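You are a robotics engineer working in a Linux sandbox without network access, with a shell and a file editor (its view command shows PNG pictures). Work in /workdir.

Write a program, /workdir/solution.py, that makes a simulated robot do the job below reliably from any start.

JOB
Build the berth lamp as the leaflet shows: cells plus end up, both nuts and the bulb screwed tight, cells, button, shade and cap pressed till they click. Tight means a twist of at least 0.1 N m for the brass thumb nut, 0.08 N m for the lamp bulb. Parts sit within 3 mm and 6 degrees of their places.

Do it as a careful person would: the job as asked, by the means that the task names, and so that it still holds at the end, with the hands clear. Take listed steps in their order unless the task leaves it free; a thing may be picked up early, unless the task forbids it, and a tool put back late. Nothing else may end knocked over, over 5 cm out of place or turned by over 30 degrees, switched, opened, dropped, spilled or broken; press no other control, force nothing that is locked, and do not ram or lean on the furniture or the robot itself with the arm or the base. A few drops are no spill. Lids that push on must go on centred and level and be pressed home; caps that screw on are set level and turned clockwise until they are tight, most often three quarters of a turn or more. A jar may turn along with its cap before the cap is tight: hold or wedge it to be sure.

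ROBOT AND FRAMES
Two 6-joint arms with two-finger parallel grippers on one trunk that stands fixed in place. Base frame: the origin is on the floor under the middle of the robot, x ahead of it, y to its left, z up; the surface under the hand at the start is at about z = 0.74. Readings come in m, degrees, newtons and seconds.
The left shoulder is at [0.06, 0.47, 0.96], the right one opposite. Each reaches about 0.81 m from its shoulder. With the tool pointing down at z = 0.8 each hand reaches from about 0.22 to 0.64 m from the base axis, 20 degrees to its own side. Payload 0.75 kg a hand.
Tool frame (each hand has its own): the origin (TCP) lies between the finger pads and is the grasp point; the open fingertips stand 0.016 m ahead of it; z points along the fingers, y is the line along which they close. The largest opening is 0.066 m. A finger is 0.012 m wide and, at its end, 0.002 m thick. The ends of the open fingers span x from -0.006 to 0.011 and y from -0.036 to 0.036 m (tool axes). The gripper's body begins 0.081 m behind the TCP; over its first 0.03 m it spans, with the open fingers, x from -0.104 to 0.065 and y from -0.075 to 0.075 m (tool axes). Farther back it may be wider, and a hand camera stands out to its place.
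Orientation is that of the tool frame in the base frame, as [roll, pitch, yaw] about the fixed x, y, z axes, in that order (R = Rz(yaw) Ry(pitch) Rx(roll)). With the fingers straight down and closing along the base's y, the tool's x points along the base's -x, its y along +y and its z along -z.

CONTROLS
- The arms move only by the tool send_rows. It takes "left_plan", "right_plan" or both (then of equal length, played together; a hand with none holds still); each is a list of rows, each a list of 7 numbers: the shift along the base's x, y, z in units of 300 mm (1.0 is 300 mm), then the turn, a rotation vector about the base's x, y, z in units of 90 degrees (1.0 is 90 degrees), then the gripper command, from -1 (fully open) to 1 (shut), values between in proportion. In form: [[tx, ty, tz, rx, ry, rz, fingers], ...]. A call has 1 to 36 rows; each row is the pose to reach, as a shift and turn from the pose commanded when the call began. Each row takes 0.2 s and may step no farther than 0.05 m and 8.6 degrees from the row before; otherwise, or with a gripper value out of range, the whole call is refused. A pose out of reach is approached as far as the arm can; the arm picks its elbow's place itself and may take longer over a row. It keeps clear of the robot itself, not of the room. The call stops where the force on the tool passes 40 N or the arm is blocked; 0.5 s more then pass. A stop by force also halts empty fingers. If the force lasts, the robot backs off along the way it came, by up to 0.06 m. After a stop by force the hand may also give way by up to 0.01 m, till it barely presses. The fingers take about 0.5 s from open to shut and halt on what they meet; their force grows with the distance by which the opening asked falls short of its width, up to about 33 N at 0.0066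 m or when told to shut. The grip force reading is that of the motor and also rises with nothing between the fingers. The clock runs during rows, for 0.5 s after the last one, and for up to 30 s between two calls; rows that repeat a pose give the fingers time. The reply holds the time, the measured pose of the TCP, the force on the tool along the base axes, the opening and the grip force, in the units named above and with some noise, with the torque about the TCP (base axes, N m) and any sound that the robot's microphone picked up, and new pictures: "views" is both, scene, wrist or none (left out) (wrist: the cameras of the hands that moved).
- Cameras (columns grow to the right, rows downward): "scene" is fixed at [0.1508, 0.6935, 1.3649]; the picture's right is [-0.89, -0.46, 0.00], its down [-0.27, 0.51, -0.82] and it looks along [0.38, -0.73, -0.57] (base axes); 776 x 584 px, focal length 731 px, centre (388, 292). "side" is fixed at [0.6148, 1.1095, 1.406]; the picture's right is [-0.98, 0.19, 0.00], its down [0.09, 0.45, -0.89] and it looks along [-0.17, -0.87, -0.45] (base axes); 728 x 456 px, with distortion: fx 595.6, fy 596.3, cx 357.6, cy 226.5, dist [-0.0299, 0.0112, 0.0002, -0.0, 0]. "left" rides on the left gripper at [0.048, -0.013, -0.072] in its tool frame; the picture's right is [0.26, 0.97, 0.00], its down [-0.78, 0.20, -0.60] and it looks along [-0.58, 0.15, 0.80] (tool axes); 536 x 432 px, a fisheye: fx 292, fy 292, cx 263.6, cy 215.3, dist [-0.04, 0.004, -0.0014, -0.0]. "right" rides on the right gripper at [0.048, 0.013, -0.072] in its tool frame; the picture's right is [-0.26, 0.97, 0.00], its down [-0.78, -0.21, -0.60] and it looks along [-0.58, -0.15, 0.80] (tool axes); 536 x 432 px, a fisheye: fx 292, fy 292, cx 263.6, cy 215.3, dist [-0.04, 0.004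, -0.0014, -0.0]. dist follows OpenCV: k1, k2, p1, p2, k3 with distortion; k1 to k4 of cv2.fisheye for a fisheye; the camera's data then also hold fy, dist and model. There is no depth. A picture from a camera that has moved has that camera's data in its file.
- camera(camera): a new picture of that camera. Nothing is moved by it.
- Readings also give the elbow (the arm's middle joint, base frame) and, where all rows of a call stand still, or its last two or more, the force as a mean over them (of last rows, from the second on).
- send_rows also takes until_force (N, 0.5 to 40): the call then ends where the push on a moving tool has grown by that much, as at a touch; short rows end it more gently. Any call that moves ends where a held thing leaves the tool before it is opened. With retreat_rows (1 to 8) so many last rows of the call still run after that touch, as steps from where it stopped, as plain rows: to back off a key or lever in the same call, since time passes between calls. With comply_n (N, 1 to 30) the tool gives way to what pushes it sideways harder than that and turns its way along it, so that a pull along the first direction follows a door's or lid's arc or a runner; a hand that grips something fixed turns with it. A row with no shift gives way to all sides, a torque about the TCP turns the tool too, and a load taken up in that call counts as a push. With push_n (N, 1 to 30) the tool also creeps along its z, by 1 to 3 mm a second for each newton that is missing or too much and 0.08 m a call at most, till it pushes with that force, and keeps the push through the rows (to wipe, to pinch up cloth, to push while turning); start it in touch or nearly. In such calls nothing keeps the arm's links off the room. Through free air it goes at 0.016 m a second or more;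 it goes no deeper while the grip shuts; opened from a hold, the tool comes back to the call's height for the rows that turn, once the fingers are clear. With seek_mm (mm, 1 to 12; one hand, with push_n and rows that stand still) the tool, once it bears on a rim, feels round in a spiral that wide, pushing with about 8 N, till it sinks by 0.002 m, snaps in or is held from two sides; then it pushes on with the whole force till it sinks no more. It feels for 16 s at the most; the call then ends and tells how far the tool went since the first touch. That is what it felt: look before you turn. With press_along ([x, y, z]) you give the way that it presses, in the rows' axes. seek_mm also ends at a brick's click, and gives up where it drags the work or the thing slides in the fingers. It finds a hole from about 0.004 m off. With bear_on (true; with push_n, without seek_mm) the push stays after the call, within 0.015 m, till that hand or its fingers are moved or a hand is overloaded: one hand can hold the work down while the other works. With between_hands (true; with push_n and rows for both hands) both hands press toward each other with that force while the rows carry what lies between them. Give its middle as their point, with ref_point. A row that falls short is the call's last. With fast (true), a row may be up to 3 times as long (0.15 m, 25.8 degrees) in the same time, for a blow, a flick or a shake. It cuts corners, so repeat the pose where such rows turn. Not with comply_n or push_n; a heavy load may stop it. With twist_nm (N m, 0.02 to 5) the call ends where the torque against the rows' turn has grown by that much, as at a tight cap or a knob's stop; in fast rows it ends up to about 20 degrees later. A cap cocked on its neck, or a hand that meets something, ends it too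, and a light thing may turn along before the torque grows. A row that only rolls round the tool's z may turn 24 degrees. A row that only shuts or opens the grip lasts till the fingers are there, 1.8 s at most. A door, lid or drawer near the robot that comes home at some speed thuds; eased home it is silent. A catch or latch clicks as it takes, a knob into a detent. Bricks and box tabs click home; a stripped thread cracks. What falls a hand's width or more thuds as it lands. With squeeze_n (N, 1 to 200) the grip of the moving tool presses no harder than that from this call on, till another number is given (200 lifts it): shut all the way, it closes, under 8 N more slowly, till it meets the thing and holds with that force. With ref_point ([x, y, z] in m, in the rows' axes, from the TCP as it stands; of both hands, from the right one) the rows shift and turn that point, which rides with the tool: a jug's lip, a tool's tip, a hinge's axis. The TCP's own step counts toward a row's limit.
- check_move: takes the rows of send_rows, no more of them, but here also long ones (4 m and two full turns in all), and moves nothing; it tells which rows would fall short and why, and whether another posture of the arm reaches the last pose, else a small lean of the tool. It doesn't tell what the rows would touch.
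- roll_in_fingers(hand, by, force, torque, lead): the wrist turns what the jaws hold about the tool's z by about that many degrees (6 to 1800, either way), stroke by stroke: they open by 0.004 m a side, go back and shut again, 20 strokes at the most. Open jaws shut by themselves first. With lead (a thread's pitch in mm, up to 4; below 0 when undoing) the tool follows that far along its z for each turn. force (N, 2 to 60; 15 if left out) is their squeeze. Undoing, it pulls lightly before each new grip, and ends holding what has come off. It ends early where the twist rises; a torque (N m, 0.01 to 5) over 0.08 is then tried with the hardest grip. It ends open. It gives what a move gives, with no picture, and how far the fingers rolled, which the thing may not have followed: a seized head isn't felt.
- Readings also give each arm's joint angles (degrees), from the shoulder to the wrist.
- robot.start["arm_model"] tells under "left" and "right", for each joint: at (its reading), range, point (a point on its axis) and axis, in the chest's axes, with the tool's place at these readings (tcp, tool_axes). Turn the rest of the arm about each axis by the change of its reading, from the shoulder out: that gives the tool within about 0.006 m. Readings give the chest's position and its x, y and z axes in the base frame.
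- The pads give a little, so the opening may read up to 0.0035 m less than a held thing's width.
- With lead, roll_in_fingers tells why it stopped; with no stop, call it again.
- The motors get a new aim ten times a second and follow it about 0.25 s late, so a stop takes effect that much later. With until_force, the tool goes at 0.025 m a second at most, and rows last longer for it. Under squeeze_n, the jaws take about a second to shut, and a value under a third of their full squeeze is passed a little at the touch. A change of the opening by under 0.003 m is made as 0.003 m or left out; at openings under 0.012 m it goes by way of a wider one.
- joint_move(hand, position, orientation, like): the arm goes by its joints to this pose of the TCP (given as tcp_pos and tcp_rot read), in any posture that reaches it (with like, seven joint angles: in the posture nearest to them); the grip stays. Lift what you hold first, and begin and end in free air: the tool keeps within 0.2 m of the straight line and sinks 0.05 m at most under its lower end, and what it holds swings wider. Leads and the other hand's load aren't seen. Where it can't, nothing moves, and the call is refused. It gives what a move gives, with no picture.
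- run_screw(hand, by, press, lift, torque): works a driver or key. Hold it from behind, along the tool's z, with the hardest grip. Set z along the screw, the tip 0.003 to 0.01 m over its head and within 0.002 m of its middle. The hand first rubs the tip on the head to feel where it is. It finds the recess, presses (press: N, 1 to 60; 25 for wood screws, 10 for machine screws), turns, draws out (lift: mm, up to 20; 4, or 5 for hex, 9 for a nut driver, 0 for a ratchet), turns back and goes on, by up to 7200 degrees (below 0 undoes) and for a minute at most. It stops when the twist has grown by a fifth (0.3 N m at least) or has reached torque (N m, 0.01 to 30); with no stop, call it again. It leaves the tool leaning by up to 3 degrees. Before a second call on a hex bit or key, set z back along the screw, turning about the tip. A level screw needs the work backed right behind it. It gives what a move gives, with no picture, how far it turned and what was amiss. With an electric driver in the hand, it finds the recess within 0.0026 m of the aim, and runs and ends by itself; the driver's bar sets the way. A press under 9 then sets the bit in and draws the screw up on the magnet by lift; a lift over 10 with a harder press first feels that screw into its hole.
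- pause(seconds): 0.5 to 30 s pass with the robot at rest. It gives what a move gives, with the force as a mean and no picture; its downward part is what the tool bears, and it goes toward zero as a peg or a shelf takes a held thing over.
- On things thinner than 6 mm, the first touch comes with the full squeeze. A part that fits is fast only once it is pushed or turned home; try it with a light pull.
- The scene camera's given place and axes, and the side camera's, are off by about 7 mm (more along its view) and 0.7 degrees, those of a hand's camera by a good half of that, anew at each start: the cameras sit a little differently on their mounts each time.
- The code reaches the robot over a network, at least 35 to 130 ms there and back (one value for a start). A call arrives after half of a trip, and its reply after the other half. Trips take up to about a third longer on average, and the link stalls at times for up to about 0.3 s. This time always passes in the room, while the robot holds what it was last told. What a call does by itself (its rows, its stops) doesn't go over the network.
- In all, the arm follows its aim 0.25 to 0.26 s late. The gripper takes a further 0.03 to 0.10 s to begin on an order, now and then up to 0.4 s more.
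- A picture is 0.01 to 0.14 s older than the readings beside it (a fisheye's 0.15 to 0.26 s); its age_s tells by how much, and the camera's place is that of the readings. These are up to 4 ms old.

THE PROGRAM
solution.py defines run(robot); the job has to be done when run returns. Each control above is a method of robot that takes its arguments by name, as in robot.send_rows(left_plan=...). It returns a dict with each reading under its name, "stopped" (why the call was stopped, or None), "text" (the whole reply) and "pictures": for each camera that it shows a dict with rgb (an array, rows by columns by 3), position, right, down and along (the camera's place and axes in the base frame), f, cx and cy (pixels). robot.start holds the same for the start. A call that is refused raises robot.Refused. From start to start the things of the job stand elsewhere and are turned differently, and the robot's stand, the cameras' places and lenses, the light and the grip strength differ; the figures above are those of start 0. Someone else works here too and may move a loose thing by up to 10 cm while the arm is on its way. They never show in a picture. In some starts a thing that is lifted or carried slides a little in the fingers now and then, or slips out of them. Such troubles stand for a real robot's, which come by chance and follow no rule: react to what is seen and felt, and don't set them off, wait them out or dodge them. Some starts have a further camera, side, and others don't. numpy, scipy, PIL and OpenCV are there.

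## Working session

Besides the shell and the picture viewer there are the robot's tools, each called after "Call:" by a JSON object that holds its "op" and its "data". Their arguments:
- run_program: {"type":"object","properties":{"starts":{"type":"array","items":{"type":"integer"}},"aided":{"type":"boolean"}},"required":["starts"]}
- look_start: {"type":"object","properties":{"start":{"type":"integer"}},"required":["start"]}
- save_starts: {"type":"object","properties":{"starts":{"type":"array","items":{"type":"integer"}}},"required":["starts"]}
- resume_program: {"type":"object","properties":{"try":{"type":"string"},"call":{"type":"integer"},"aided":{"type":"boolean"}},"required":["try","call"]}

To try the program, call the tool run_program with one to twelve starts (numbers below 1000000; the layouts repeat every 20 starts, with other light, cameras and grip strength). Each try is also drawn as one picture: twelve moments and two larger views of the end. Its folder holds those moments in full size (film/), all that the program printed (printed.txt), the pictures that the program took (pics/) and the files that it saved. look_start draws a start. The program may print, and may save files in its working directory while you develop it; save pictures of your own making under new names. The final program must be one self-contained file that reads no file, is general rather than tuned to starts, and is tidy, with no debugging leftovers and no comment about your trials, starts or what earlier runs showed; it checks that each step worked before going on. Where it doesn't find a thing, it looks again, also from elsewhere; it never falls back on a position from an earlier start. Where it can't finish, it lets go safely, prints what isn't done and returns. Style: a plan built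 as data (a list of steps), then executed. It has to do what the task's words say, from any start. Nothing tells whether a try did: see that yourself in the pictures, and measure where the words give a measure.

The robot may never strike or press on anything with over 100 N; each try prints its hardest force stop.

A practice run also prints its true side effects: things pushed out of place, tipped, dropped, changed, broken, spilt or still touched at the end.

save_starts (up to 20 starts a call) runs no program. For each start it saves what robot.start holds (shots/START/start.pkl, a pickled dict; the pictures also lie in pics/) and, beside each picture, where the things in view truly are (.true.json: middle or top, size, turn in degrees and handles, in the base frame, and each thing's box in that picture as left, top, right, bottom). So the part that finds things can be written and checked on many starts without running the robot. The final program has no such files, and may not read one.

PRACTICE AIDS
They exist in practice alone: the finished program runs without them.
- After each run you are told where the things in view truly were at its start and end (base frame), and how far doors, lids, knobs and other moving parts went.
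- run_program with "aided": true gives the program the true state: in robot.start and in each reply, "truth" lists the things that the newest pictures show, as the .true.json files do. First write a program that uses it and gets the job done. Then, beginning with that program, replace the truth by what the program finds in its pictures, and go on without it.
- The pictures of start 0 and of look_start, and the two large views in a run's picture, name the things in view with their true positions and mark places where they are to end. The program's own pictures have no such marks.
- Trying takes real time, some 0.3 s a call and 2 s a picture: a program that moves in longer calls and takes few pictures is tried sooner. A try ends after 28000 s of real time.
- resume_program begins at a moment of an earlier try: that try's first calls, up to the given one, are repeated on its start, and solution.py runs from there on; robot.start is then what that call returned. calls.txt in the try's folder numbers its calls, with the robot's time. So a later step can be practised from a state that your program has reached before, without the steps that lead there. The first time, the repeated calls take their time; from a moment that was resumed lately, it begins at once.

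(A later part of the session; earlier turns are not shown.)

```bash
cd /workdir; cat src/d_arm.py
```

```text
# ---------------------------------------------------------------- arms

class Failed(Exception):
    """A step did not work this time."""


UPPER_ARM, ELBOW_OFFSET = np.hypot(0.05955, 0.3), np.arctan2(0.05955, 0.3)
FOREARM, HAND_LENGTH = 0.3, 0.19974
STIFFNESS = np.array([139, 230, 375, 49, 120, 15])
LIFT = np.eye(6)[1]
FULL_GAP = 0.066


def gravity_load(q):
    """The torque of the arm's weight on each joint."""
    _, lift, elbow, roll, bend, _ = np.moveaxis(q, -1, 0)
    sine, cosine = np.sin(lift + elbow), np.cos(lift + elbow)
    at_elbow = 4.2 * sine + 0.9 * (np.cos(bend) * sine + np.sin(bend) * np.cos(roll) * cosine)
    return np.stack([0 * lift, 6.7 * np.sin(lift + ELBOW_OFFSET) + at_elbow, at_elbow,
                     -0.9 * np.sin(bend) * np.sin(roll) * sine,
                     0.9 * (np.sin(bend) * cosine + np.cos(bend) * np.cos(roll) * sine), 0 * lift], -1)


class Chain:
    """An arm's geometry as its motors read it."""

    def __init__(self, shoulder):
        self.shoulder = np.asarray(shoulder, float)
        self.signs = np.where([1, 0, 0, 1, 0, 1], -np.sign(shoulder[1]), 1)

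    def forward(self, q):
        a = np.moveaxis(q * self.signs, -1, 0)
        base = about(2, a[0])
        upper, fore = base @ about(1, a[1] + ELBOW_OFFSET), base @ about(1, a[1] + a[2])
        hand = fore @ about(2, a[3]) @ about(1, a[4]) @ about(2, a[5])
        return pose(self.shoulder + (UPPER_ARM * upper + FOREARM * fore + HAND_LENGTH * hand)[..., 2], hand)

    def backward(self, T):
        """The posture for a tool pose; out of reach, the arm is stretched."""
        x, y, z = np.moveaxis(T[..., :3, 3] - HAND_LENGTH * T[..., :3, 2] - self.shoulder, -1, 0)
        cosine = (x * x + y * y + z * z - UPPER_ARM ** 2 - FOREARM ** 2) / (2 * UPPER_ARM * FOREARM)
        elbow, swing = np.arccos(np.clip(cosine, -1, 1)), np.arctan2(y, x)
        lift = np.arctan2(np.hypot(x, y), z) - np.arctan2(FOREARM * np.sin(elbow), UPPER_ARM + FOREARM * np.cos(elbow))
        M = np.swapaxes(about(2, swing) @ about(1, lift + elbow), -1, -2) @ T[..., :3, :3]
        return self.signs * np.stack([swing, lift - ELBOW_OFFSET, elbow + ELBOW_OFFSET,
                                      np.arctan2(M[..., 1, 2], M[..., 0, 2]), np.arccos(np.clip(M[..., 2, 2], -1, 1)),
                                      np.arctan2(M[..., 2, 1], -M[..., 2, 0])], -1)

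    def rates(self, q, point=(0, 0, 0)):
        """How a point of the tool shifts, and how the tool turns, as each joint turns."""
        poses = self.forward(q + 1e-6 * np.eye(7, 6, -1)) @ pose(point)
        return np.array([difference(T, poses[0]) for T in poses[1:]]).T / 1e-6


def strain(q):
    """A cost of postures that grows toward the joints' limits and the arm's dead points."""
    low, high = np.array([[-100, -60, 30, -115, 16, -168], [130, 67.5, 150, 115, 120, 168]]) * DEG
    margin = np.minimum(q - low, high - q) / (np.array([20, 12, 25, 70, 30, 60]) * DEG)
    return np.where(margin.min(-1) < 0, np.inf, (np.maximum(1 - margin, 0) ** 2).sum(-1))


class Calibration:
    """A Kalman filter that learns from the hand camera's fitted poses where the tool truly is."""

    OFFSET, SAG, BASE, MOUNT, LOCAL = (slice(6 * k, 6 * k + 6) for k in range(5))
    ROUGHNESS = spread(0.5, 0.12)

    def __init__(self, chain, mount, mount_covariance):
        self.chain, self.first_mount = chain, mount
        self.state = np.zeros(30)
        self.covariance = block_diag(np.diag((np.array([0.7, 0.7, 0.7, 2.5, 2.5, 2.5]) * DEG) ** 2),
                                     np.diag((np.array([0, 0.06, 0.12, 0.6, 0.6, 0]) * DEG) ** 2),
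                                     spread([15, 15, 8], [0.3, 0.3, 1.2]), mount_covariance, self.ROUGHNESS)
        self.last = None

    def base(self, state):
        middle = pose([0.45, 0, TABLE_Z])
        return nudged(middle, state[self.BASE]) @ inverse(middle)

    def tool(self, q, state=None):
        state = self.state if state is None else state
        true = q + state[self.OFFSET] + state[self.SAG] * gravity_load(q)
        return nudged(self.base(state) @ self.chain.forward(true), state[self.LOCAL])

    def mount(self, state=None):
        return nudged(self.first_mount, (self.state if state is None else state)[self.MOUNT])

    def posture(self, T):
        true = self.chain.backward(inverse(self.base(self.state)) @ nudged(T, -self.state[self.LOCAL]))
        q = true - self.state[self.OFFSET]
        return q - self.state[self.SAG] * gravity_load(q)

    def forget(self, kept):
        fade = np.ones(len(self.state))
        fade[self.LOCAL] = kept
        self.state, self.covariance = self.state * fade, self.covariance * np.outer(fade, fade)
        self.covariance[self.LOCAL, self.LOCAL] += (1 - kept ** 2) * self.ROUGHNESS

    def expect(self, q):
        """The camera's pose in this posture, and its covariance."""
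        if self.last is not None:
            self.forget(0.97 * np.exp(-norm(q - self.last)))
        poses = [self.tool(q, s) @ self.mount(s) for s in self.state + 1e-6 * np.eye(31, 30, -1)]
        self.last, self.expected = q, poses[0]
        self.rates = np.array([difference(T, poses[0]) for T in poses[1:]]).T / 1e-6
        return poses[0], self.rates @ self.covariance @ self.rates.T

    def learn(self, camera, covariance):
        prior = self.rates @ self.covariance @ self.rates.T
        gain = self.covariance @ self.rates.T @ np.linalg.inv(prior)
        self.state = self.state + gain @ difference(camera, self.expected)
        self.covariance = self.covariance - gain @ (prior - covariance) @ gain.T


class Friction:
    """The joints sag, and stick till their aim leads them by some angle. This learns by how much."""

    SAG = np.array([0, 0.18, 0.06, 0.1, 0.1, 0]) * DEG
    SCATTER = np.array([0.07, 0.17, 0.2, 0.1, 0.18, 0.12]) * DEG

    def __init__(self):
        self.state = np.array([[0, lead] for lead in (0.16, 1.17, 0.43, 0.16, 0.25, 0.2)]) * DEG
        self.covariance = np.array([np.diag([0.2 * DEG, 0.3 * lead]) ** 2 for lead in self.state[:, 1]])

    def aim(self, q, directions=0):
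        bias, lead = self.state.T
        return q - self.SAG * gravity_load(q) + bias + directions * lead

    def learn(self, aim, q, directions):
        """Takes where the joints stopped under this aim, coming from these directions."""
        surprise = aim - self.aim(q, directions)
        for j in np.flatnonzero(directions):
            rate, P = np.array([1, directions[j]]), self.covariance[j]
            variance = rate @ P @ rate + self.SCATTER[j] ** 2
            gain = P @ rate / max(variance, surprise[j] ** 2 / 4)
            self.state[j] += gain * surprise[j]
            self.covariance[j] = P - np.outer(gain, rate @ P) + np.diag([0.3, 0.15]) ** 2 * self.SCATTER[j] ** 2


class Arm:
    """Moves one arm to true poses."""

    def __init__(self, robot, side):
        self.robot, self.side = robot, side
        self.chain = Chain(np.add(robot.start['arm_model'][side]['point'][1], robot.start['chest position']).round(3))
        self.friction, self.heard = Friction(), []
        self.read(robot.start)
        mount = inverse(self.chain.forward(self.q)) @ View(robot.start['pictures'][side]).pose
        self.calibration = Calibration(self.chain, mount, spread(3.5, 0.35))
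        self.aim, self.aim_known, self.grip = self.friction.aim(self.q), False, -1.0
        self.held = self.in_hand = self.as_taken = self.grey = None
        self.roll = np.eye(6)[5] * self.chain.signs
        self.outward, self.parked, self.held_gap = np.sign(self.chain.shoulder[1]), False, 0.0

    def read(self, reply):
        self.reply = reply
        reading = lambda name: np.array(reply[f'{self.side}_{name}'], float)
        q = np.delete(reading('joint angles'), 2) * DEG
        T = pose(reading('tcp_pos'), Rotation.from_euler('xyz', reading('tcp_rot'), degrees=True).as_matrix())
        weights = 1 / np.repeat([0.1 * MM, 0.05 * DEG], 3)
        rows = np.vstack([self.chain.rates(q) * weights[:, None], np.eye(6) / (0.04 * DEG)])
        self.q = q + np.linalg.lstsq(rows, np.r_[weights * difference(T, self.chain.forward(q)), np.zeros(6)], None)[0]
        self.gap = float(reading('finger_gap'))
        self.heard.append(reply.get('heard') or '')

    @property
    def tool(self):
        return self.calibration.tool(self.q)

    def posture(self, T):
        return self.calibration.posture(T)

    def call(self, control, **arguments):
        self.read(getattr(self.robot, control)(**arguments))
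        if self.held:
            self.held.pose = self.tool @ self.in_hand
            if self.gap < 0.6 * self.held_gap:
                lost, self.held = self.held, None
                lost.seen_from = np.inf
                self.lose_aim()
                raise Failed(f'the {lost.kind.name} slipped out of the fingers')
        return self.reply

    def lose_aim(self):
        """After a call that has moved the aim by itself."""
        self.aim, self.aim_known = self.friction.aim(self.q), False

    def regain_aim(self):
        """Gives the motors a known aim again, where the arm stands."""
        if not self.aim_known:
            self.aim, self.aim_known = self.friction.aim(self.q), True
            T = self.chain.forward(self.aim)
            self.call('joint_move', hand=self.side, position=T[:3, 3].tolist(),
                      orientation=Rotation.from_matrix(T[:3, :3]).as_euler('xyz', degrees=True).tolist(),
                      like=np.insert(self.aim / DEG, 2, 0).tolist())

    def send(self, aims, **options):
        """Plays these joint aims, one a row, with more rows where a step is too long. Tells whether all were played."""
        poses, steps = [self.chain.forward(self.aim)], []
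        for before, aim in zip([self.aim, *aims], aims):
            step = difference(self.chain.forward(aim), poses[-1])
            turning = norm(step[3:]) / 8 if np.any(aim[:5] != before[:5]) else abs(aim[5] - before[5]) / 20
            count = int(max(norm(step[:3]) / 0.046, turning / DEG)) + 1
            steps += [before + (aim - before) * k / count for k in range(1, count + 1)]
            poses += [self.chain.forward(q) for q in steps[-count:]]
        for first in range(0, len(steps), 36):
            rows = [[*difference(T, poses[first]) / np.repeat([0.3, 90 * DEG], 3), self.grip]
                    for T in poses[first + 1:first + 37]]
            self.call('send_rows', **{self.side + '_plan': np.array(rows).tolist()}, views='none', **options)
            self.aim = steps[first + len(rows) - 1]
            if self.reply['stopped'] or 'out of reach' in self.reply['text']:
                self.lose_aim()
                return False
        return True

    def aims(self, postures):
        """The aims that lead each moving joint through these postures, and the joints' last directions."""
        directions, turned, aims = np.zeros(6), self.q, []
        for q in postures:
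            moving = np.abs(q - turned) > 0.02 * DEG
            directions, turned = np.where(moving, np.sign(q - turned), directions), np.where(moving, q, turned)
            aims.append(self.friction.aim(q, directions))
        return aims, directions

    def follow(self, postures, free=True):
        """Goes through these postures and lets the joints rest; in free air that teaches their friction."""
        before = self.q
        aims, directions = self.aims(postures)
        if not self.send(aims + aims[-1:] * 2 + [self.friction.aim(postures[-1])]):
            raise Failed(f'the {self.side} arm was stopped on its way')
        if free and self.aim_known:
            moved = (self.q - before) * directions > 0.05 * DEG
            self.friction.learn(aims[-1], self.q, directions * (moved | (np.abs(postures[-1] - before) > 0.5 * DEG)))

    def line(self, T, pace):
        """The postures along the straight way to T, pace metres apart."""
        start = self.tool
        step = difference(T, start)
        count = int(max(norm(step[:3]) / pace, norm(step[3:]) / (6 * DEG))) + 1
        return list(self.posture(np.array([nudged(start, step * k / count) for k in range(1, count + 1)])))

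    def go(self, T, pace=0.015, free=True):
        self.follow(self.line(T, pace), free)

    def exerting(self, force, point):
        """What the aim needs more for a point of the tool to exert this force."""
        return self.chain.rates(self.q, point)[:3].T @ force / STIFFNESS

    def push(self, force, point):
        """Pushes with a point of the tool, gradually and without leaving the place."""
        way = np.linalg.solve(self.chain.rates(self.q, point), np.r_[unit(force), 0, 0, 0])
        aim = self.friction.aim(self.q, np.tanh(2 * way)) + self.exerting(force, point)
        self.send([self.aim + (aim - self.aim) * min(k / 4, 1) for k in range(1, 7)])

    def twist(self, angle, pitch, push, torque, pace=7.9 * DEG):
        """Turns the last joint alone, clockwise, while the shoulder bears down and follows a thread.

        Tells whether it was stopped by a torque of that much.
        """
        rate = self.chain.rates(self.q)[2, 1]
        aim = self.friction.aim(self.q, LIFT) - LIFT * rate * push / STIFFNESS[1]
        way = angle * (self.roll - LIFT * pitch / (2 * np.pi) / rate)
        aims = list(aim + np.linspace(0, way, int(angle / pace) + 2))
        if self.send(aims + aims[-1:] * 2, twist_nm=torque):
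            self.relax()
            return False
        if 'torque' not in (self.reply['stopped'] or ''):
            raise Failed(f'the {self.side} hand was stopped while screwing')
        return True

    def unwind(self, angle):
        """Turns the last joint alone to an angle, counted clockwise."""
        self.send([self.aim + self.roll * (angle - self.aim @ self.roll)] * 3)

    def relax(self):
        self.send([self.friction.aim(self.q)] * 2)

    def lowered(self, point, z):
        """The posture in which the shoulder alone has brought a point of the tool to the height z."""
        q = self.q
        for _ in range(3):
            q = q + LIFT * (z - apply(self.calibration.tool(q), point)[2]) / self.chain.rates(q, point)[2, 1]
        return q

    def take_aim(self, T, point, slack, tilt, height, tries=12):
        """Hovers so that lowering the shoulder alone would bring a point of the tool to its place at pose T.

        Sticking joints move by jumps, so each try turns only those that are worth the risk.
        Tells whether that came within slack (mm) and tilt (degrees).
        """
        goal, scale = T @ pose(point), np.array([slack, slack, 0.2, tilt, tilt, tilt]) * np.repeat([MM, DEG], 3)
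        for attempt in range(tries + 1):
            landing = self.lowered(point, goal[2, 3])
            error = difference(goal, self.calibration.tool(landing) @ pose(point)) / scale
            if max(norm(error[:2]), norm(error[3:5]), abs(error[5])) < 1 or attempt == tries:
                return attempt < tries
            rates = self.chain.rates(landing, point) / scale[:, None]
            rates = rates - np.outer(rates[:, 1], rates[2] / rates[2, 1])
            risks = 0.5 * ((rates * Friction.SCATTER) ** 2).sum(0) + 0.05
            options = []
            for chosen in list(itertools.product((0, 1), (0,), *[(0, 1)] * 4))[1:]:
                used = rates * chosen
                step = np.linalg.solve(used.T @ used + np.eye(6) / (4 * DEG) ** 2, used.T @ error)
                options.append((norm(error - rates @ step) ** 2 + risks @ chosen, step))
            q = self.q + min(options, key=lambda option: option[0])[1]
            too_high = apply(self.calibration.tool(q), point)[2] - goal[2, 3] - height
            if abs(too_high) > 0.3 * height:
                q = q - LIFT * too_high / self.chain.rates(q, point)[2, 1]
            self.follow([q])

    def land(self, T, point, slack, tilt, height=5 * MM):
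        """Comes down from above to a pose, as exactly as slack (mm) at a point of the tool and tilt (degrees) ask."""
        self.go(shifted(T, height * EZ), 0.008)
        self.take_aim(T, point, slack, tilt, height)
        self.follow([self.lowered(point, apply(T, point)[2])], free=False)

    def open(self, gap):
        grip, self.held = 1 - 2 * min(gap, FULL_GAP) / FULL_GAP, None
        if grip != self.grip:
            self.grip = grip
            self.send([self.aim] * 2)

    def shut(self, squeeze=200):
        self.grip = 1.0
        self.send([self.aim], squeeze_n=squeeze)

    def hold(self, part):
        """The fingers have shut on the part, and so have drawn its middle to theirs."""
        self.held, self.in_hand, self.held_gap = part, inverse(self.tool) @ part.pose, self.gap
        self.in_hand[1, 3] -= apply(self.in_hand, part.kind.middle)[1]
        self.as_taken = self.in_hand
```

```bash
cd /workdir; cat src/g_skills.py
```

```text
# ---------------------------------------------------------------- handling loose parts

LAMP_PLACE = np.array([0.325, 0.01, TABLE_Z])
SPOTS = np.array([(x, y * side, TABLE_Z) for x in (0.28, 0.32, 0.36) for y in np.arange(0.15, 0.37, 0.035)
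                  for side in (1, -1)])
SURVEY = [(-0.08, 0.18), (-0.08, -0.18), (-0.17, 0.05), (-0.17, -0.05), (-0.1, 0.33), (-0.1, -0.33), (0.08, 0.25),
          (0.08, -0.25), (-0.25, 0.22), (-0.25, -0.22), (0.06, 0.04), (0.06, -0.04), (-0.25, 0.42), (-0.25, -0.42)]


class Handler(Mover):
    """Finds loose parts, takes them and sets them down."""

    def arm_for(self, point):
        return self.arms[int(point[1] < 0)]

    def get_ready(self):
        self.find_board(View(self.robot.start['pictures']['scene']))
        if not self.board:
            raise Failed('the parts board was not found')
        for arm in self.arms:
            self.park(arm)
            self.find_mount(arm)
        for target in SURVEY[:4]:
            self.survey(self.board.place + [*target, 0])

    def survey(self, point):
        """Looks over the table around a point."""
        arm = self.arm_for(point)
        self.travel(arm, self.viewpoint(arm, point, (-0.17, 0, 0.15), lowest=0.92))
        arm.open(FULL_GAP)
        self.take_stock(self.look(arm))

    def take_stock(self, view):
        self.check_known(view)
        self.find_missing(view)

    def find(self, kind):
        """A loose part of this kind, looked at closely."""
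        targets = [self.board.place + [*target, 0] for target in SURVEY]
        while True:
            parts = [part for part in self.loose() if part.kind is kind]
            if parts:
                part = min(parts, key=lambda part: (part.tilt > 0.3, norm(part.place - LAMP_PLACE)))
                if self.inspect(part):
                    return part
                targets.insert(0, part.place)
            if not targets:
                raise Failed(f'no {kind.name} was found')
            self.survey(targets.pop(0))

    def inspect(self, part):
        """Looks closely at a part, a small one that lies along its axis. Tells whether it is there."""
        arm, kind = self.arm_for(part.middle), part.kind
        along = None if np.sin(part.tilt) < 0.7 else part.pose[:3, 2]
        if along is not None and kind in (CELL, BULB):
            along = np.cross(EZ, along)
        self.travel(arm, self.viewpoint(arm, part.middle, (0, 0, 0.05 + kind.reach), along))
        arm.open(FULL_GAP)
        view = self.look(arm)
        if kind is FOOT:
            return True
        found = self.identify(kind, Evidence(view, self.others(arm, part)), view.project(part.middle), part)
        if found:
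            part.move_to(found.pose)
            part.seen_from = found.seen_from
        else:
            self.parts.remove(part)
        self.take_stock(view)
        return part in self.parts

    def best_move(self, part, grips, goals, costs=0.0):
        """The cost, the grip, the tool's pose and the arm for taking a part to one of these poses."""
        arms = [arm for arm in self.arms if part.middle[1] * arm.outward > -0.12]
        return min(((*self.plan_move(arm, part, grips, goals, costs), arm) for arm in arms), key=lambda move: move[0])

    def pick(self, arm, part, grip, take):
        """Takes a part, and lifts it a little."""
        hold = inverse(part.pose) @ take
        top = apply(part.pose, part.kind.skin)[:, 2].max()
        height = max(top - apply(take, TIP)[2] + 0.012, 0.025)
        self.travel(arm, shifted(take, height * EZ))
        arm.open(grip.opening)
        if not self.confirm(part, self.look(arm)):
            raise Failed(f'the {part.kind.name} is no longer where it was')
        arm.go(shifted(part.pose @ hold, height * EZ))
        arm.land(part.pose @ hold, TIP, 1.0, 2.0)
        arm.shut()
        show(arm, 'shut on ' + part.kind.name); note('   off', difference(arm.tool, part.pose @ hold) / U)
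        if not -4 * MM < arm.gap - grip.width < 2.5 * MM:
            arm.open(grip.opening)
            raise Failed(f'the fingers missed the {part.kind.name}')
        arm.hold(part)
        arm.go(shifted(arm.tool, 0.03 * EZ), 0.006, free=False)
        self.check_load(arm)

    def check_load(self, arm):
        """Looks how the part sits in the fingers: as it was taken, unless another pose suits the picture better."""
        view = self.look(arm)
        fit, in_hand = self.fit_load(view, arm.as_taken, 0.5, 1)
        for shift, angle, enough in ((2, 6, 0.8), (5, 20, 0.6)):
            if fit.share < enough:
                wider, slid = self.fit_load(view, arm.in_hand, shift, angle)
                if wider.share > max(fit.share + 0.08, 0.45):
                    fit, in_hand, arm.as_taken = wider, slid, slid
        note('   load share %.2f' % fit.share, fit.hits, 'moved', difference(in_hand, arm.in_hand) / U, 'from taken', difference(in_hand, arm.as_taken) / U)
        if fit.share > 0.4:
            arm.in_hand = in_hand
        arm.held.pose = arm.tool @ arm.in_hand

    def withdraw(self, arm, opening):
        arm.open(opening)
        arm.go(arm.tool @ pose(-0.012 * EZ), 0.006, free=False)
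        arm.go(shifted(arm.tool, 0.025 * EZ), free=False)

    def free_spots(self, part):
        """The nearest places on the table with room around them, and a cost for each."""
        others = [other for other in self.parts if other is not part]
        gaps = np.min([np.linalg.norm((SPOTS - other.middle)[:, :2], axis=1) - other.kind.reach for other in others], 0)
        costs = 4 * np.linalg.norm(SPOTS - part.middle, axis=1) + 4 * np.abs(np.abs(SPOTS[:, 1]) - 0.22)
        costs += (np.minimum(gaps - part.kind.reach - 0.04, 0) / 0.015) ** 2
        best = np.argsort(costs)[:4]
        return SPOTS[best], costs[best]

    def resting_places(self, part):
        """Poses on the table that bring a part nearer to standing within easy reach, and a cost for each."""
        kind, goals, costs = part.kind, [], []
        for spot, cost in zip(*self.free_spots(part)):
            outward = azimuth(spot - self.arm_for(spot).chain.shoulder)
            goals += list(spun(kind.resting(np.eye(3), *spot), 12))
            costs += [cost] * 12
            for way in (np.arange(-2, 3) * 40 * DEG if kind.tumbles and part.tilt > 1 else []):
                goals += list(spun(kind.resting(about(2, outward + way) @ about(1, np.pi / 2), *spot), 4))
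                costs += [cost + 8 + abs(way)] * 4
        return np.array(goals), np.array(costs)

    def stage(self, part):
        """Stands a part on a free place within easy reach, or lays it so that the next grip can."""
        goals, costs = self.resting_places(part)
        cost, grip, take, arm = self.best_move(part, grips_of(part.kind, 175 if part.kind.tumbles else 45), goals, costs)
        note('stage', part.kind.name, part.middle / MM, 'tilt %.0f' % (part.tilt / DEG), arm.side, 'cost %.1f' % cost, 'lean %.0f' % (lean_of(take) / DEG))
        if cost > 60:
            raise Failed(f'there is no room to take the {part.kind.name}')
        self.pick(arm, part, grip, take)
        self.set_down(arm)

    def set_down(self, arm):
        part = arm.held
        cost, goal = self.plan_put(arm, *self.resting_places(part))
        self.travel(arm, shifted(goal, 0.02 * EZ) @ inverse(arm.in_hand))
        self.check_load(arm)
        arm.land(shifted(goal, -2 * MM * EZ) @ inverse(arm.in_hand), arm.in_hand[:3, 3], 3.0, 1.5, 7 * MM)
        note('   down', cost, difference(part.pose, goal) / U)
        part.pose, part.seen_from = shifted(goal, (part.place - goal[:3, 3]) * [1, 1, 0]), np.inf
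        self.withdraw(arm, arm.gap + 14 * MM)

    def in_the_way(self, part):
        """Whether a part lies near the foot's way to the lamp's place."""
        way = np.linspace(self.foot.place, LAMP_PLACE - 0.04 * EX, 20)
        return np.linalg.norm((way - part.middle)[:, :2], axis=1).min() < 0.08 + part.kind.reach

    def fetch_foot(self):
        """Draws the heavy foot by its cell holder to where both hands reach it from straight above."""
        foot = self.find(FOOT)
        for _ in range(12):
            part = next((part for part in self.loose() if part.kind.tumbles and self.in_the_way(part)), None)
            if part and self.inspect(part) and self.in_the_way(part):
                self.stage(part)

        def grasp(at):
            lean = np.interp(at[0, 3], [LAMP_PLACE[0], 0.5], [12 * DEG, 42 * DEG])
            return at @ hand_pose(22.6 * MM * EZ, 0, lean) @ pose(-TIP)

        arm = min(self.arms, key=lambda arm: strain(arm.posture(grasp(foot.pose))))
        self.travel(arm, shifted(grasp(foot.pose), 0.065 * EZ))
        arm.open(0.031)
        for height in (0.03, 0.012):
            self.look(arm)
            arm.go(shifted(grasp(foot.pose), height * EZ))
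        arm.land(grasp(foot.pose), TIP, 1.5, 2.0)
        arm.shut()
        show(arm, 'shut on foot')
        if abs(arm.gap - FOOT.width) > 3 * MM:
            arm.open(0.031)
            raise Failed('the fingers missed the lamp foot')
        pull = 3.0
        for _ in range(25):
            here = apply(arm.tool, TIP) - 22.6 * MM * EZ
            way = (LAMP_PLACE - here) * [1, 1, 0]
            foot.pose = pose(here)
            if norm(way) < 0.008 or arm.gap < FOOT.width / 2:
                break
            step = unit(way) * min(norm(way), 0.02)
            there = np.r_[(here + step)[:2], self.floor(here + step + 0.03 * EX)]
            more = arm.exerting(pull * unit(way) + 2 * EZ, TIP)
            aims = [aim + more for aim in arm.aims(arm.line(grasp(pose(there)), 0.005))[0]]
            arm.send(aims + aims[-1:])
            gained = (apply(arm.tool, TIP) - here) @ unit(way)
            pull = np.clip(pull + (norm(step) - gained) / (4 * MM), 0, 18)
            show(arm, 'drag %.1f' % pull)
        arm.follow([arm.q], free=False)
        foot.pose, self.foot_doubt = pose(np.r_[here[:2], self.floor(here)]), sliding(5, 5)
        self.withdraw(arm, 0.031)
        arm.go(shifted(arm.tool, 0.04 * EZ))
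        self.look(arm)
        if norm((foot.place - LAMP_PLACE)[:2]) > 0.02:
            raise Failed('the lamp foot did not come along')
```

```bash
cd /workdir; cat src/e_bench.py
```

```text
# ---------------------------------------------------------------- what is where

LENIENCE = 0.45


def sliding(shift, angle):
    """The covariance of a thing that can only slide and turn on a level top."""
    return spread([shift, shift, 0.05], [0.03, 0.03, angle])


class Part(Body):
    def __init__(self, kind, at):
        super().__init__(kind.solids, at)
        self.kind, self.seen_from = kind, np.inf

    def move_to(self, T):
        """Takes a new pose; of those that look the same, the nearest."""
        spins = 360 if self.kind.is_round else 2 if self.kind is PLATE else 1
        self.pose = max(T @ pose(rotation=about(2, np.arange(spins) * 2 * np.pi / spins)),
                        key=lambda twin: np.sum(twin[:3, :3] * self.pose[:3, :3]))

    @property
    def middle(self):
        return apply(self.pose, self.kind.middle)

    @property
    def tilt(self):
        return angle_between(self.pose[:3, 2], EZ)


class Evidence:
    """How much better each pixel of a view suits each material than what the known bodies would show there."""

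    PITCH = 4

    def __init__(self, view, bodies):
        self.view, self.bodies = view, bodies
        columns, rows = -(-view.size // self.PITCH)
        pixels = np.mgrid[:rows, :columns][::-1].reshape(2, -1).T * self.PITCH + (self.PITCH - 1) / 2
        expected = np.where(view.shows(pixels), view.cast(bodies, pixels)[1], ANY)
        self.usual = np.zeros(view.codes.shape, np.float32)
        for colour in np.unique(expected):
            near = cv2.dilate(self.spread_out(expected == colour), np.ones((5, 5)))
            np.maximum(self.usual, near * ODDS[colour][view.codes], out=self.usual)
        self.unknown = self.spread_out(expected == ANY)

    def spread_out(self, flags):
        """A picture of full size from a flag for each sampled pixel."""
        width, height = self.view.size
        flags = np.uint8(flags).reshape(-(-height // self.PITCH), -1)
        return flags.repeat(self.PITCH, 0).repeat(self.PITCH, 1)[:height, :width]

    def weigh(self, pixels, colours):
        x, y = (np.clip(np.rint(pixels[..., k]), 0, self.view.size[k] - 1).astype(int) for k in (0, 1))
        odds = (ODDS[colours, self.view.codes[y, x]] + 0.25) / (self.usual[y, x] + 0.12)
        return np.where(self.unknown[y, x], 0, np.log(odds))

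    def blobs(self, kind):
        """The middles of unexplained patches that have the kind's colour and about its size, the likeliest first."""
        odd = np.uint8(ODDS[kind.colour][self.view.codes] > np.maximum(self.usual + 0.2, 0.4))
        odd = cv2.morphologyEx(cv2.morphologyEx(odd, cv2.MORPH_CLOSE, np.ones((3, 3))), cv2.MORPH_OPEN, np.ones((2, 2)))
        _, _, stats, middles = cv2.connectedComponentsWithStats(odd)
        places = self.view.on_level(middles[1:], TABLE_Z + kind.middle[2] / 2 + 6 * MM)
        radius = self.view.focal[0] * kind.reach / np.linalg.norm(places - self.view.eye, axis=1)
        size = stats[1:, cv2.CC_STAT_AREA] / radius ** 2
        order = np.argsort(np.abs(np.log(size / 1.5)))
        return [middles[1 + k] for k in order if 0.12 < size[k] < 9 and stats[1 + k, cv2.CC_STAT_AREA] > 12]

    def patch(self, part):
        """Evenly spread pixels that the part would cover, its materials there, the pixels' pitch and the share in view."""
        radius = 1.2 * self.view.focal[0] * part.kind.reach / norm(part.middle - self.view.eye)
        pixels = self.view.project(part.middle) + np.mgrid[-16:17, -16:17].reshape(2, -1).T * radius / 16
        depth, colours = cast([part], self.view.eye, self.view.rays(pixels))[:2]
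        covered = np.isfinite(depth)
        seen = covered & self.view.shows(pixels)
        seen[seen] = depth[seen] < self.view.cast(self.bodies, pixels[seen])[0] + 2 * MM
        return pixels[seen], colours[seen], radius / 16, seen.sum() / max(covered.sum(), 1)

    def support(self, part):
        """The evidence for the part: its sum, its mean against the usual one, and the share of the part in view."""
        pixels, colours, pitch, share = self.patch(part)
        total = self.weigh(pixels, colours).sum()
        return total * pitch ** 2, total / max(len(pixels), 1) / part.kind.vivid, share

    def slide(self, part):
        """Shifts the part along the table to where the evidence for it is greatest, and gives that evidence."""
        pixels, colours, pitch, _ = self.patch(part)
        shifts = np.mgrid[-7:8, -7:8].reshape(2, -1).T * pitch
        totals = self.weigh(pixels + shifts[:, None], colours).sum(1) - 0.01 * np.linalg.norm(shifts, axis=1)
        place = self.view.on_level(self.view.project(part.middle) + shifts[totals.argmax()], part.middle[2])
        part.pose = shifted(part.pose, place - part.middle)
        return totals.max() * pitch ** 2


class Bench:
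    """The arms, and all that is known of the things on the table."""

    def __init__(self, robot):
        self.robot = robot
        self.arms = [Arm(robot, side) for side in ('left', 'right')]
        self.table, self.platform = Body(TABLE, pose([0.55, 0, BOARD_Z])), Body(PLATFORM, pose())
        self.board, self.parts, self.foot_doubt = None, [], sliding(3, 3)

    def all_of(self, kind):
        return [part for part in self.parts if part.kind is kind]

    @property
    def foot(self):
        return next(iter(self.all_of(FOOT)), None)

    def lamp(self):
        return [part for part in self.parts if part.moves_with(self.foot)]

    def ground(self):
        return [self.table, self.platform] + ([self.board] if self.board else [])

    def hand(self, arm):
        return Body(PALM + fingers(arm.gap), arm.tool)

    def others(self, arm, *apart):
        """What an arm's camera may see, apart from these bodies and what the arm holds."""
        hands = [self.hand(other) for other in self.arms if other is not arm]
        return [body for body in self.ground() + self.parts + hands if body not in apart and body is not arm.held]

    def floor(self, points):
        """The height of the table or the board under points."""
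        on_board = (np.abs(apply(inverse(self.board.pose), points)[..., :2]) < BOARD_SIZE / 2).all(-1)
        return np.where(on_board, BOARD_Z, TABLE_Z)

    def near_edge(self, part):
        return np.ptp(self.floor(apply(part.pose, part.kind.skin * 1.2))) > 0

    def settled(self, part):
        """The part sunk as low as tipping it a little lets it, as when it leans on the board's edge."""
        angles = np.arange(-24, 25, 3) * DEG
        tips = (about(0, angles)[:, None] @ about(1, angles)).reshape(-1, 3, 3) @ part.pose[:3, :3]
        points = (part.kind.skin - part.kind.middle) @ np.swapaxes(tips, 1, 2)
        heights = (self.floor(part.middle + points) - points[..., 2]).max(1)
        middle = np.r_[part.middle[:2], heights.min()]
        return Part(part.kind, pose(middle, tips[heights.argmin()]) @ pose(-part.kind.middle))

    def picture(self, arm):
        view = View(self.robot.camera(camera=arm.side)['pictures'][arm.side], arm.grey)
        from_camera = inverse(arm.calibration.mount())
        view.pose, view.doubt = arm.calibration.expect(arm.q)
        view.arm, view.riders = arm, [Body(fingers(arm.gap), from_camera)]
        if arm.held:
            view.riders.append(Body(arm.held.solids, from_camera @ arm.in_hand))
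        view.rebalance(self.others(arm))
        arm.grey = view.grey
        return view

    def find_mount(self, arm):
        """Finds where the hand's camera truly sits, by the fingers at two openings in its pictures."""
        mount, covariance = arm.calibration.mount(), spread(4, 0.35)
        for gap in (0.02, FULL_GAP):
            arm.open(gap)
            view = self.picture(arm)
            view.pose, view.riders = mount, []
            fit = Fit([view], [Body(fingers(arm.gap), pose())], {view: covariance}).roughly(2000).finely()
            mount, covariance = view.pose, fit.covariance(view) + spread(0.3, 0.02)
        arm.calibration = Calibration(arm.chain, mount, covariance)

    def fit_scene(self, view, foot_doubt):
        """Fits the view's pose and the lamp's to the picture, and tells the share of the lamp's edges that it shows."""
        free = {view: view.doubt, self.board: sliding(0.01, 0.001), **({self.foot: foot_doubt} if self.foot else {})}
        bodies = [self.board, *self.lamp()]
        fit = Fit([view], bodies, free, self.others(view.arm, *bodies))
        if max(np.trace(doubt[:3, :3]) for doubt in free.values()) > (3 * MM) ** 2:
            fit.roughly()
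        fit.finely(lenience=LENIENCE)
        return fit, (fit.hits[1:].sum() + 10) / (fit.edges[1:].sum() + 10)

    def register(self, view):
        """Corrects the view's pose, its arm and the lamp by the picture, searching wider if the lamp seems pushed."""
        arm = view.arm
        fit, view.lamp_share = self.fit_scene(view, self.foot_doubt + sliding(0.2, 0.2))
        for shift, angle, enough in ((3, 4, 0.62), (10, 12, 0.45)):
            if view.lamp_share < enough:
                poses = [mover.pose for mover in fit.movers]
                fit.undo()
                wider, share = self.fit_scene(view, sliding(shift, angle))
                if share > view.lamp_share + 0.1 and wider.hits.sum() > fit.hits.sum() + 10:
                    fit, view.lamp_share = wider, share
                else:
                    fit.move_to(poses)
        if fit.hits.sum() < 25 or fit.share < 0.2:
            fit.undo()
            return fit
        arm.calibration.learn(view.pose, fit.covariance(view))
        if self.foot:
            self.foot_doubt = fit.covariance(self.foot)
        if arm.held:
            arm.held.pose = arm.tool @ arm.in_hand
        return fit

    def touched(self, shift=0.7):
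        """The lamp may have slid by about this much (mm)."""
        self.foot_doubt = self.foot_doubt + sliding(shift, shift)

    def look(self, arm):
        view = self.picture(arm)
        self.register(view)
        return view

    def refit(self, part, views, *apart):
        """Fits a resting part to these views; one that leans is less sure of its height and its tilt."""
        rise, lean = (3, 6) if abs(np.sin(2 * part.tilt)) > 0.07 else (0.5, 1)
        shift = max(2, part.kind.reach / MM / 10)
        fit = Fit(views, [part], {part: spread([shift, shift, rise], [lean, lean, 6])},
                  self.others(views[-1].arm, part, *apart), spacing=3.0)
        return (fit.roughly(300) if shift > 4 else fit).finely((5, 3, 2, 2))

    def confirm(self, part, view):
        """Fits a resting part anew, if the view shows it about where it was."""
        twin = Part(part.kind, part.pose)
        edges = self.refit(twin, [view], part).share
        mean = Evidence(view, self.others(view.arm, part)).support(twin)[1]
        if edges > 0.3 and mean > 0.4:
            part.move_to(twin.pose)
        return edges > 0.3 and mean > 0.4

    def fit_load(self, view, in_hand, shift, angle):
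        """Fits the held part, which may have slid (mm) and swung (degrees) from a pose in the fingers."""
        tool, riders, view.riders = view.arm.tool, view.riders, view.riders[:1]
        part = Part(view.arm.held.kind, tool @ in_hand)
        doubt = spread([shift, 0.4, shift], [1, angle, 1], tool[:3, :3])
        fit = Fit([view], [part], {part: hinged(doubt, part.place - apply(tool, TIP))}, self.others(view.arm), spacing=3.0)
        (fit.roughly() if shift > 2 else fit).finely((5, 3, 2, 2), LENIENCE)
        view.riders = riders
        return fit, inverse(tool) @ part.pose

    def guesses(self, kind, view, pixel):
        """The ways in which a part of this kind may rest behind a pixel."""
        for attitude, floor in itertools.product(kind.attitudes(18), (TABLE_Z, BOARD_Z)):
            middle = view.on_level(pixel, apply(kind.resting(attitude, 0, 0, floor), kind.middle)[2])
            if floor in self.floor(middle + kind.reach / 3 * np.array([EX, EY, -EX, -EY])):
                yield Part(kind, kind.resting(attitude, *middle[:2], floor))

    def racked(self, view, pixel):
        """The ways in which a cell may stand in the rack behind a pixel."""
        for hole, k in itertools.product(RACK_HOLES, range(9)):
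            at = pose(np.array([*hole, 10]) * MM, turn(heading(k * np.pi / 4) * (k > 0) * 14 * DEG))
            cell = Part(CELL, self.board.pose @ at @ pose(-7 * MM * EZ))
            if norm(view.on_level(pixel, cell.middle[2]) - cell.middle) < 0.025:
                yield cell

    def identify(self, kind, evidence, pixel, *known):
        """The part of this kind that best explains the surroundings of a pixel, if any does."""
        view = evidence.view
        parts = sorted(self.guesses(kind, view, pixel), key=lambda part: -evidence.slide(part))[:6]
        for part in [part for part in parts[:3] if self.near_edge(part)]:
            for _ in range(2):
                part = self.settled(part)
                evidence.slide(part)
            parts.append(part)
        if kind is CELL:
            parts += sorted(self.racked(view, pixel), key=lambda part: -evidence.support(part)[0])[:3]
        best, most = None, 0
        for part in parts + [Part(kind, part.pose) for part in known]:
            edges = self.refit(part, [view], *known).share
            total, mean, share = evidence.support(part)
            part.seen_from, part.merit = norm(part.middle - view.eye), min(mean, 1.1) * edges
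            if mean > 0.55 and share > 0.5 and part.merit > 0.27 and total * (0.2 + edges) > most:
                best, most = part, total * (0.2 + edges)
        if best and kind is BUTTON and self.is_reversed(best, view, *known):
            best.pose = best.pose @ pose(BUTTON.height * EZ, about(0, np.pi))
        return best

    def is_reversed(self, button, view, known=None):
        """Whether a fitted button points the wrong way, by the dark hole in its underside or else by what was known."""
        shows_top = (view.eye - button.middle) @ button.pose[:3, 2] > 0
        ring = about(2, np.arange(16) * np.pi / 8) @ EX * MM
        points = np.multiply.outer([1, 2, 5, 6.5], ring) + shows_top * BUTTON.height * EZ
        x, y = np.moveaxis(view.project(apply(button.pose, points)).astype(np.float32), -1, 0)
        middle, around = cv2.remap(view.image, x, y, cv2.INTER_LINEAR).reshape(2, -1).mean(1)
        if known and 0.7 < middle / around < 0.9:
            return button.pose[:3, 2] @ known.pose[:3, 2] < 0
        return shows_top == (middle < 0.8 * around)

    def loose(self):
        return [part for part in self.parts if not part.carrier and all(part is not arm.held for arm in self.arms)]

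    def missing(self):
        return [kind for k, kind in enumerate(STOCK) if STOCK[:k].count(kind) >= len(self.all_of(kind))]

    def check_known(self, view):
        """Identifies anew the loose parts that a view shows changed, or from nearer by; forgets those that are gone."""
        for part in self.loose():
            distance = norm(part.middle - view.eye)
            if part.kind is FOOT or distance > 0.4 or not view.shows(view.project(part.middle)):
                continue
            evidence = Evidence(view, self.others(view.arm, part))
            _, mean, share = evidence.support(part)
            if share > 0.7 and (mean < 0.5 or distance < 0.7 * part.seen_from):
                found = self.identify(part.kind, evidence, view.project(part.middle), part)
                if found:
                    part.move_to(found.pose)
                    part.seen_from = distance
                elif mean < 0.3 and share > 0.85:
                    self.parts.remove(part)

    def find_missing(self, view):
        evidence = None
        for kind in self.missing():
            evidence = evidence or Evidence(view, self.others(view.arm))
            found = [self.identify(kind, evidence, pixel) for pixel in evidence.blobs(kind)[:5]]
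            found = [part for part in found if part and part.middle[0] > 0.2]
            if found:
                self.parts.append(max(found, key=lambda part: part.merit))
                evidence = None

    def find_board(self, view):
        """Finds the board as the oblong that holds the most grey and has the most of the table's green around it."""
        pitch = 5 * MM
        places = np.moveaxis(np.mgrid[0.2:1:pitch, -0.7:0.7:pitch, BOARD_Z:1], 0, -1)[:, :, 0]
        pixels = view.project(places)
        view.rebalance([self.table])
        greyness = view.shows(pixels) * (view.suits(pixels, GREY) - view.suits(pixels, MAT))
        inside, around = (cv2.boxFilter(greyness, -1, np.int32(size[::-1] / pitch), normalize=False)
                          for size in (BOARD_SIZE, BOARD_SIZE + 0.04))
        board = Part(BOARD, pose(places.reshape(-1, 3)[(2 * inside - around).argmax()]))
        self.table.pose = board.pose
        view.rebalance([self.table, board])
        fit = Fit([view], [board], {view: spread(7, 0.7), board: sliding(12, 2)}, [self.table]).roughly(2000).finely()
        self.table.pose = board.pose
        self.board = board if fit.share > 0.2 else None
        return fit
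```

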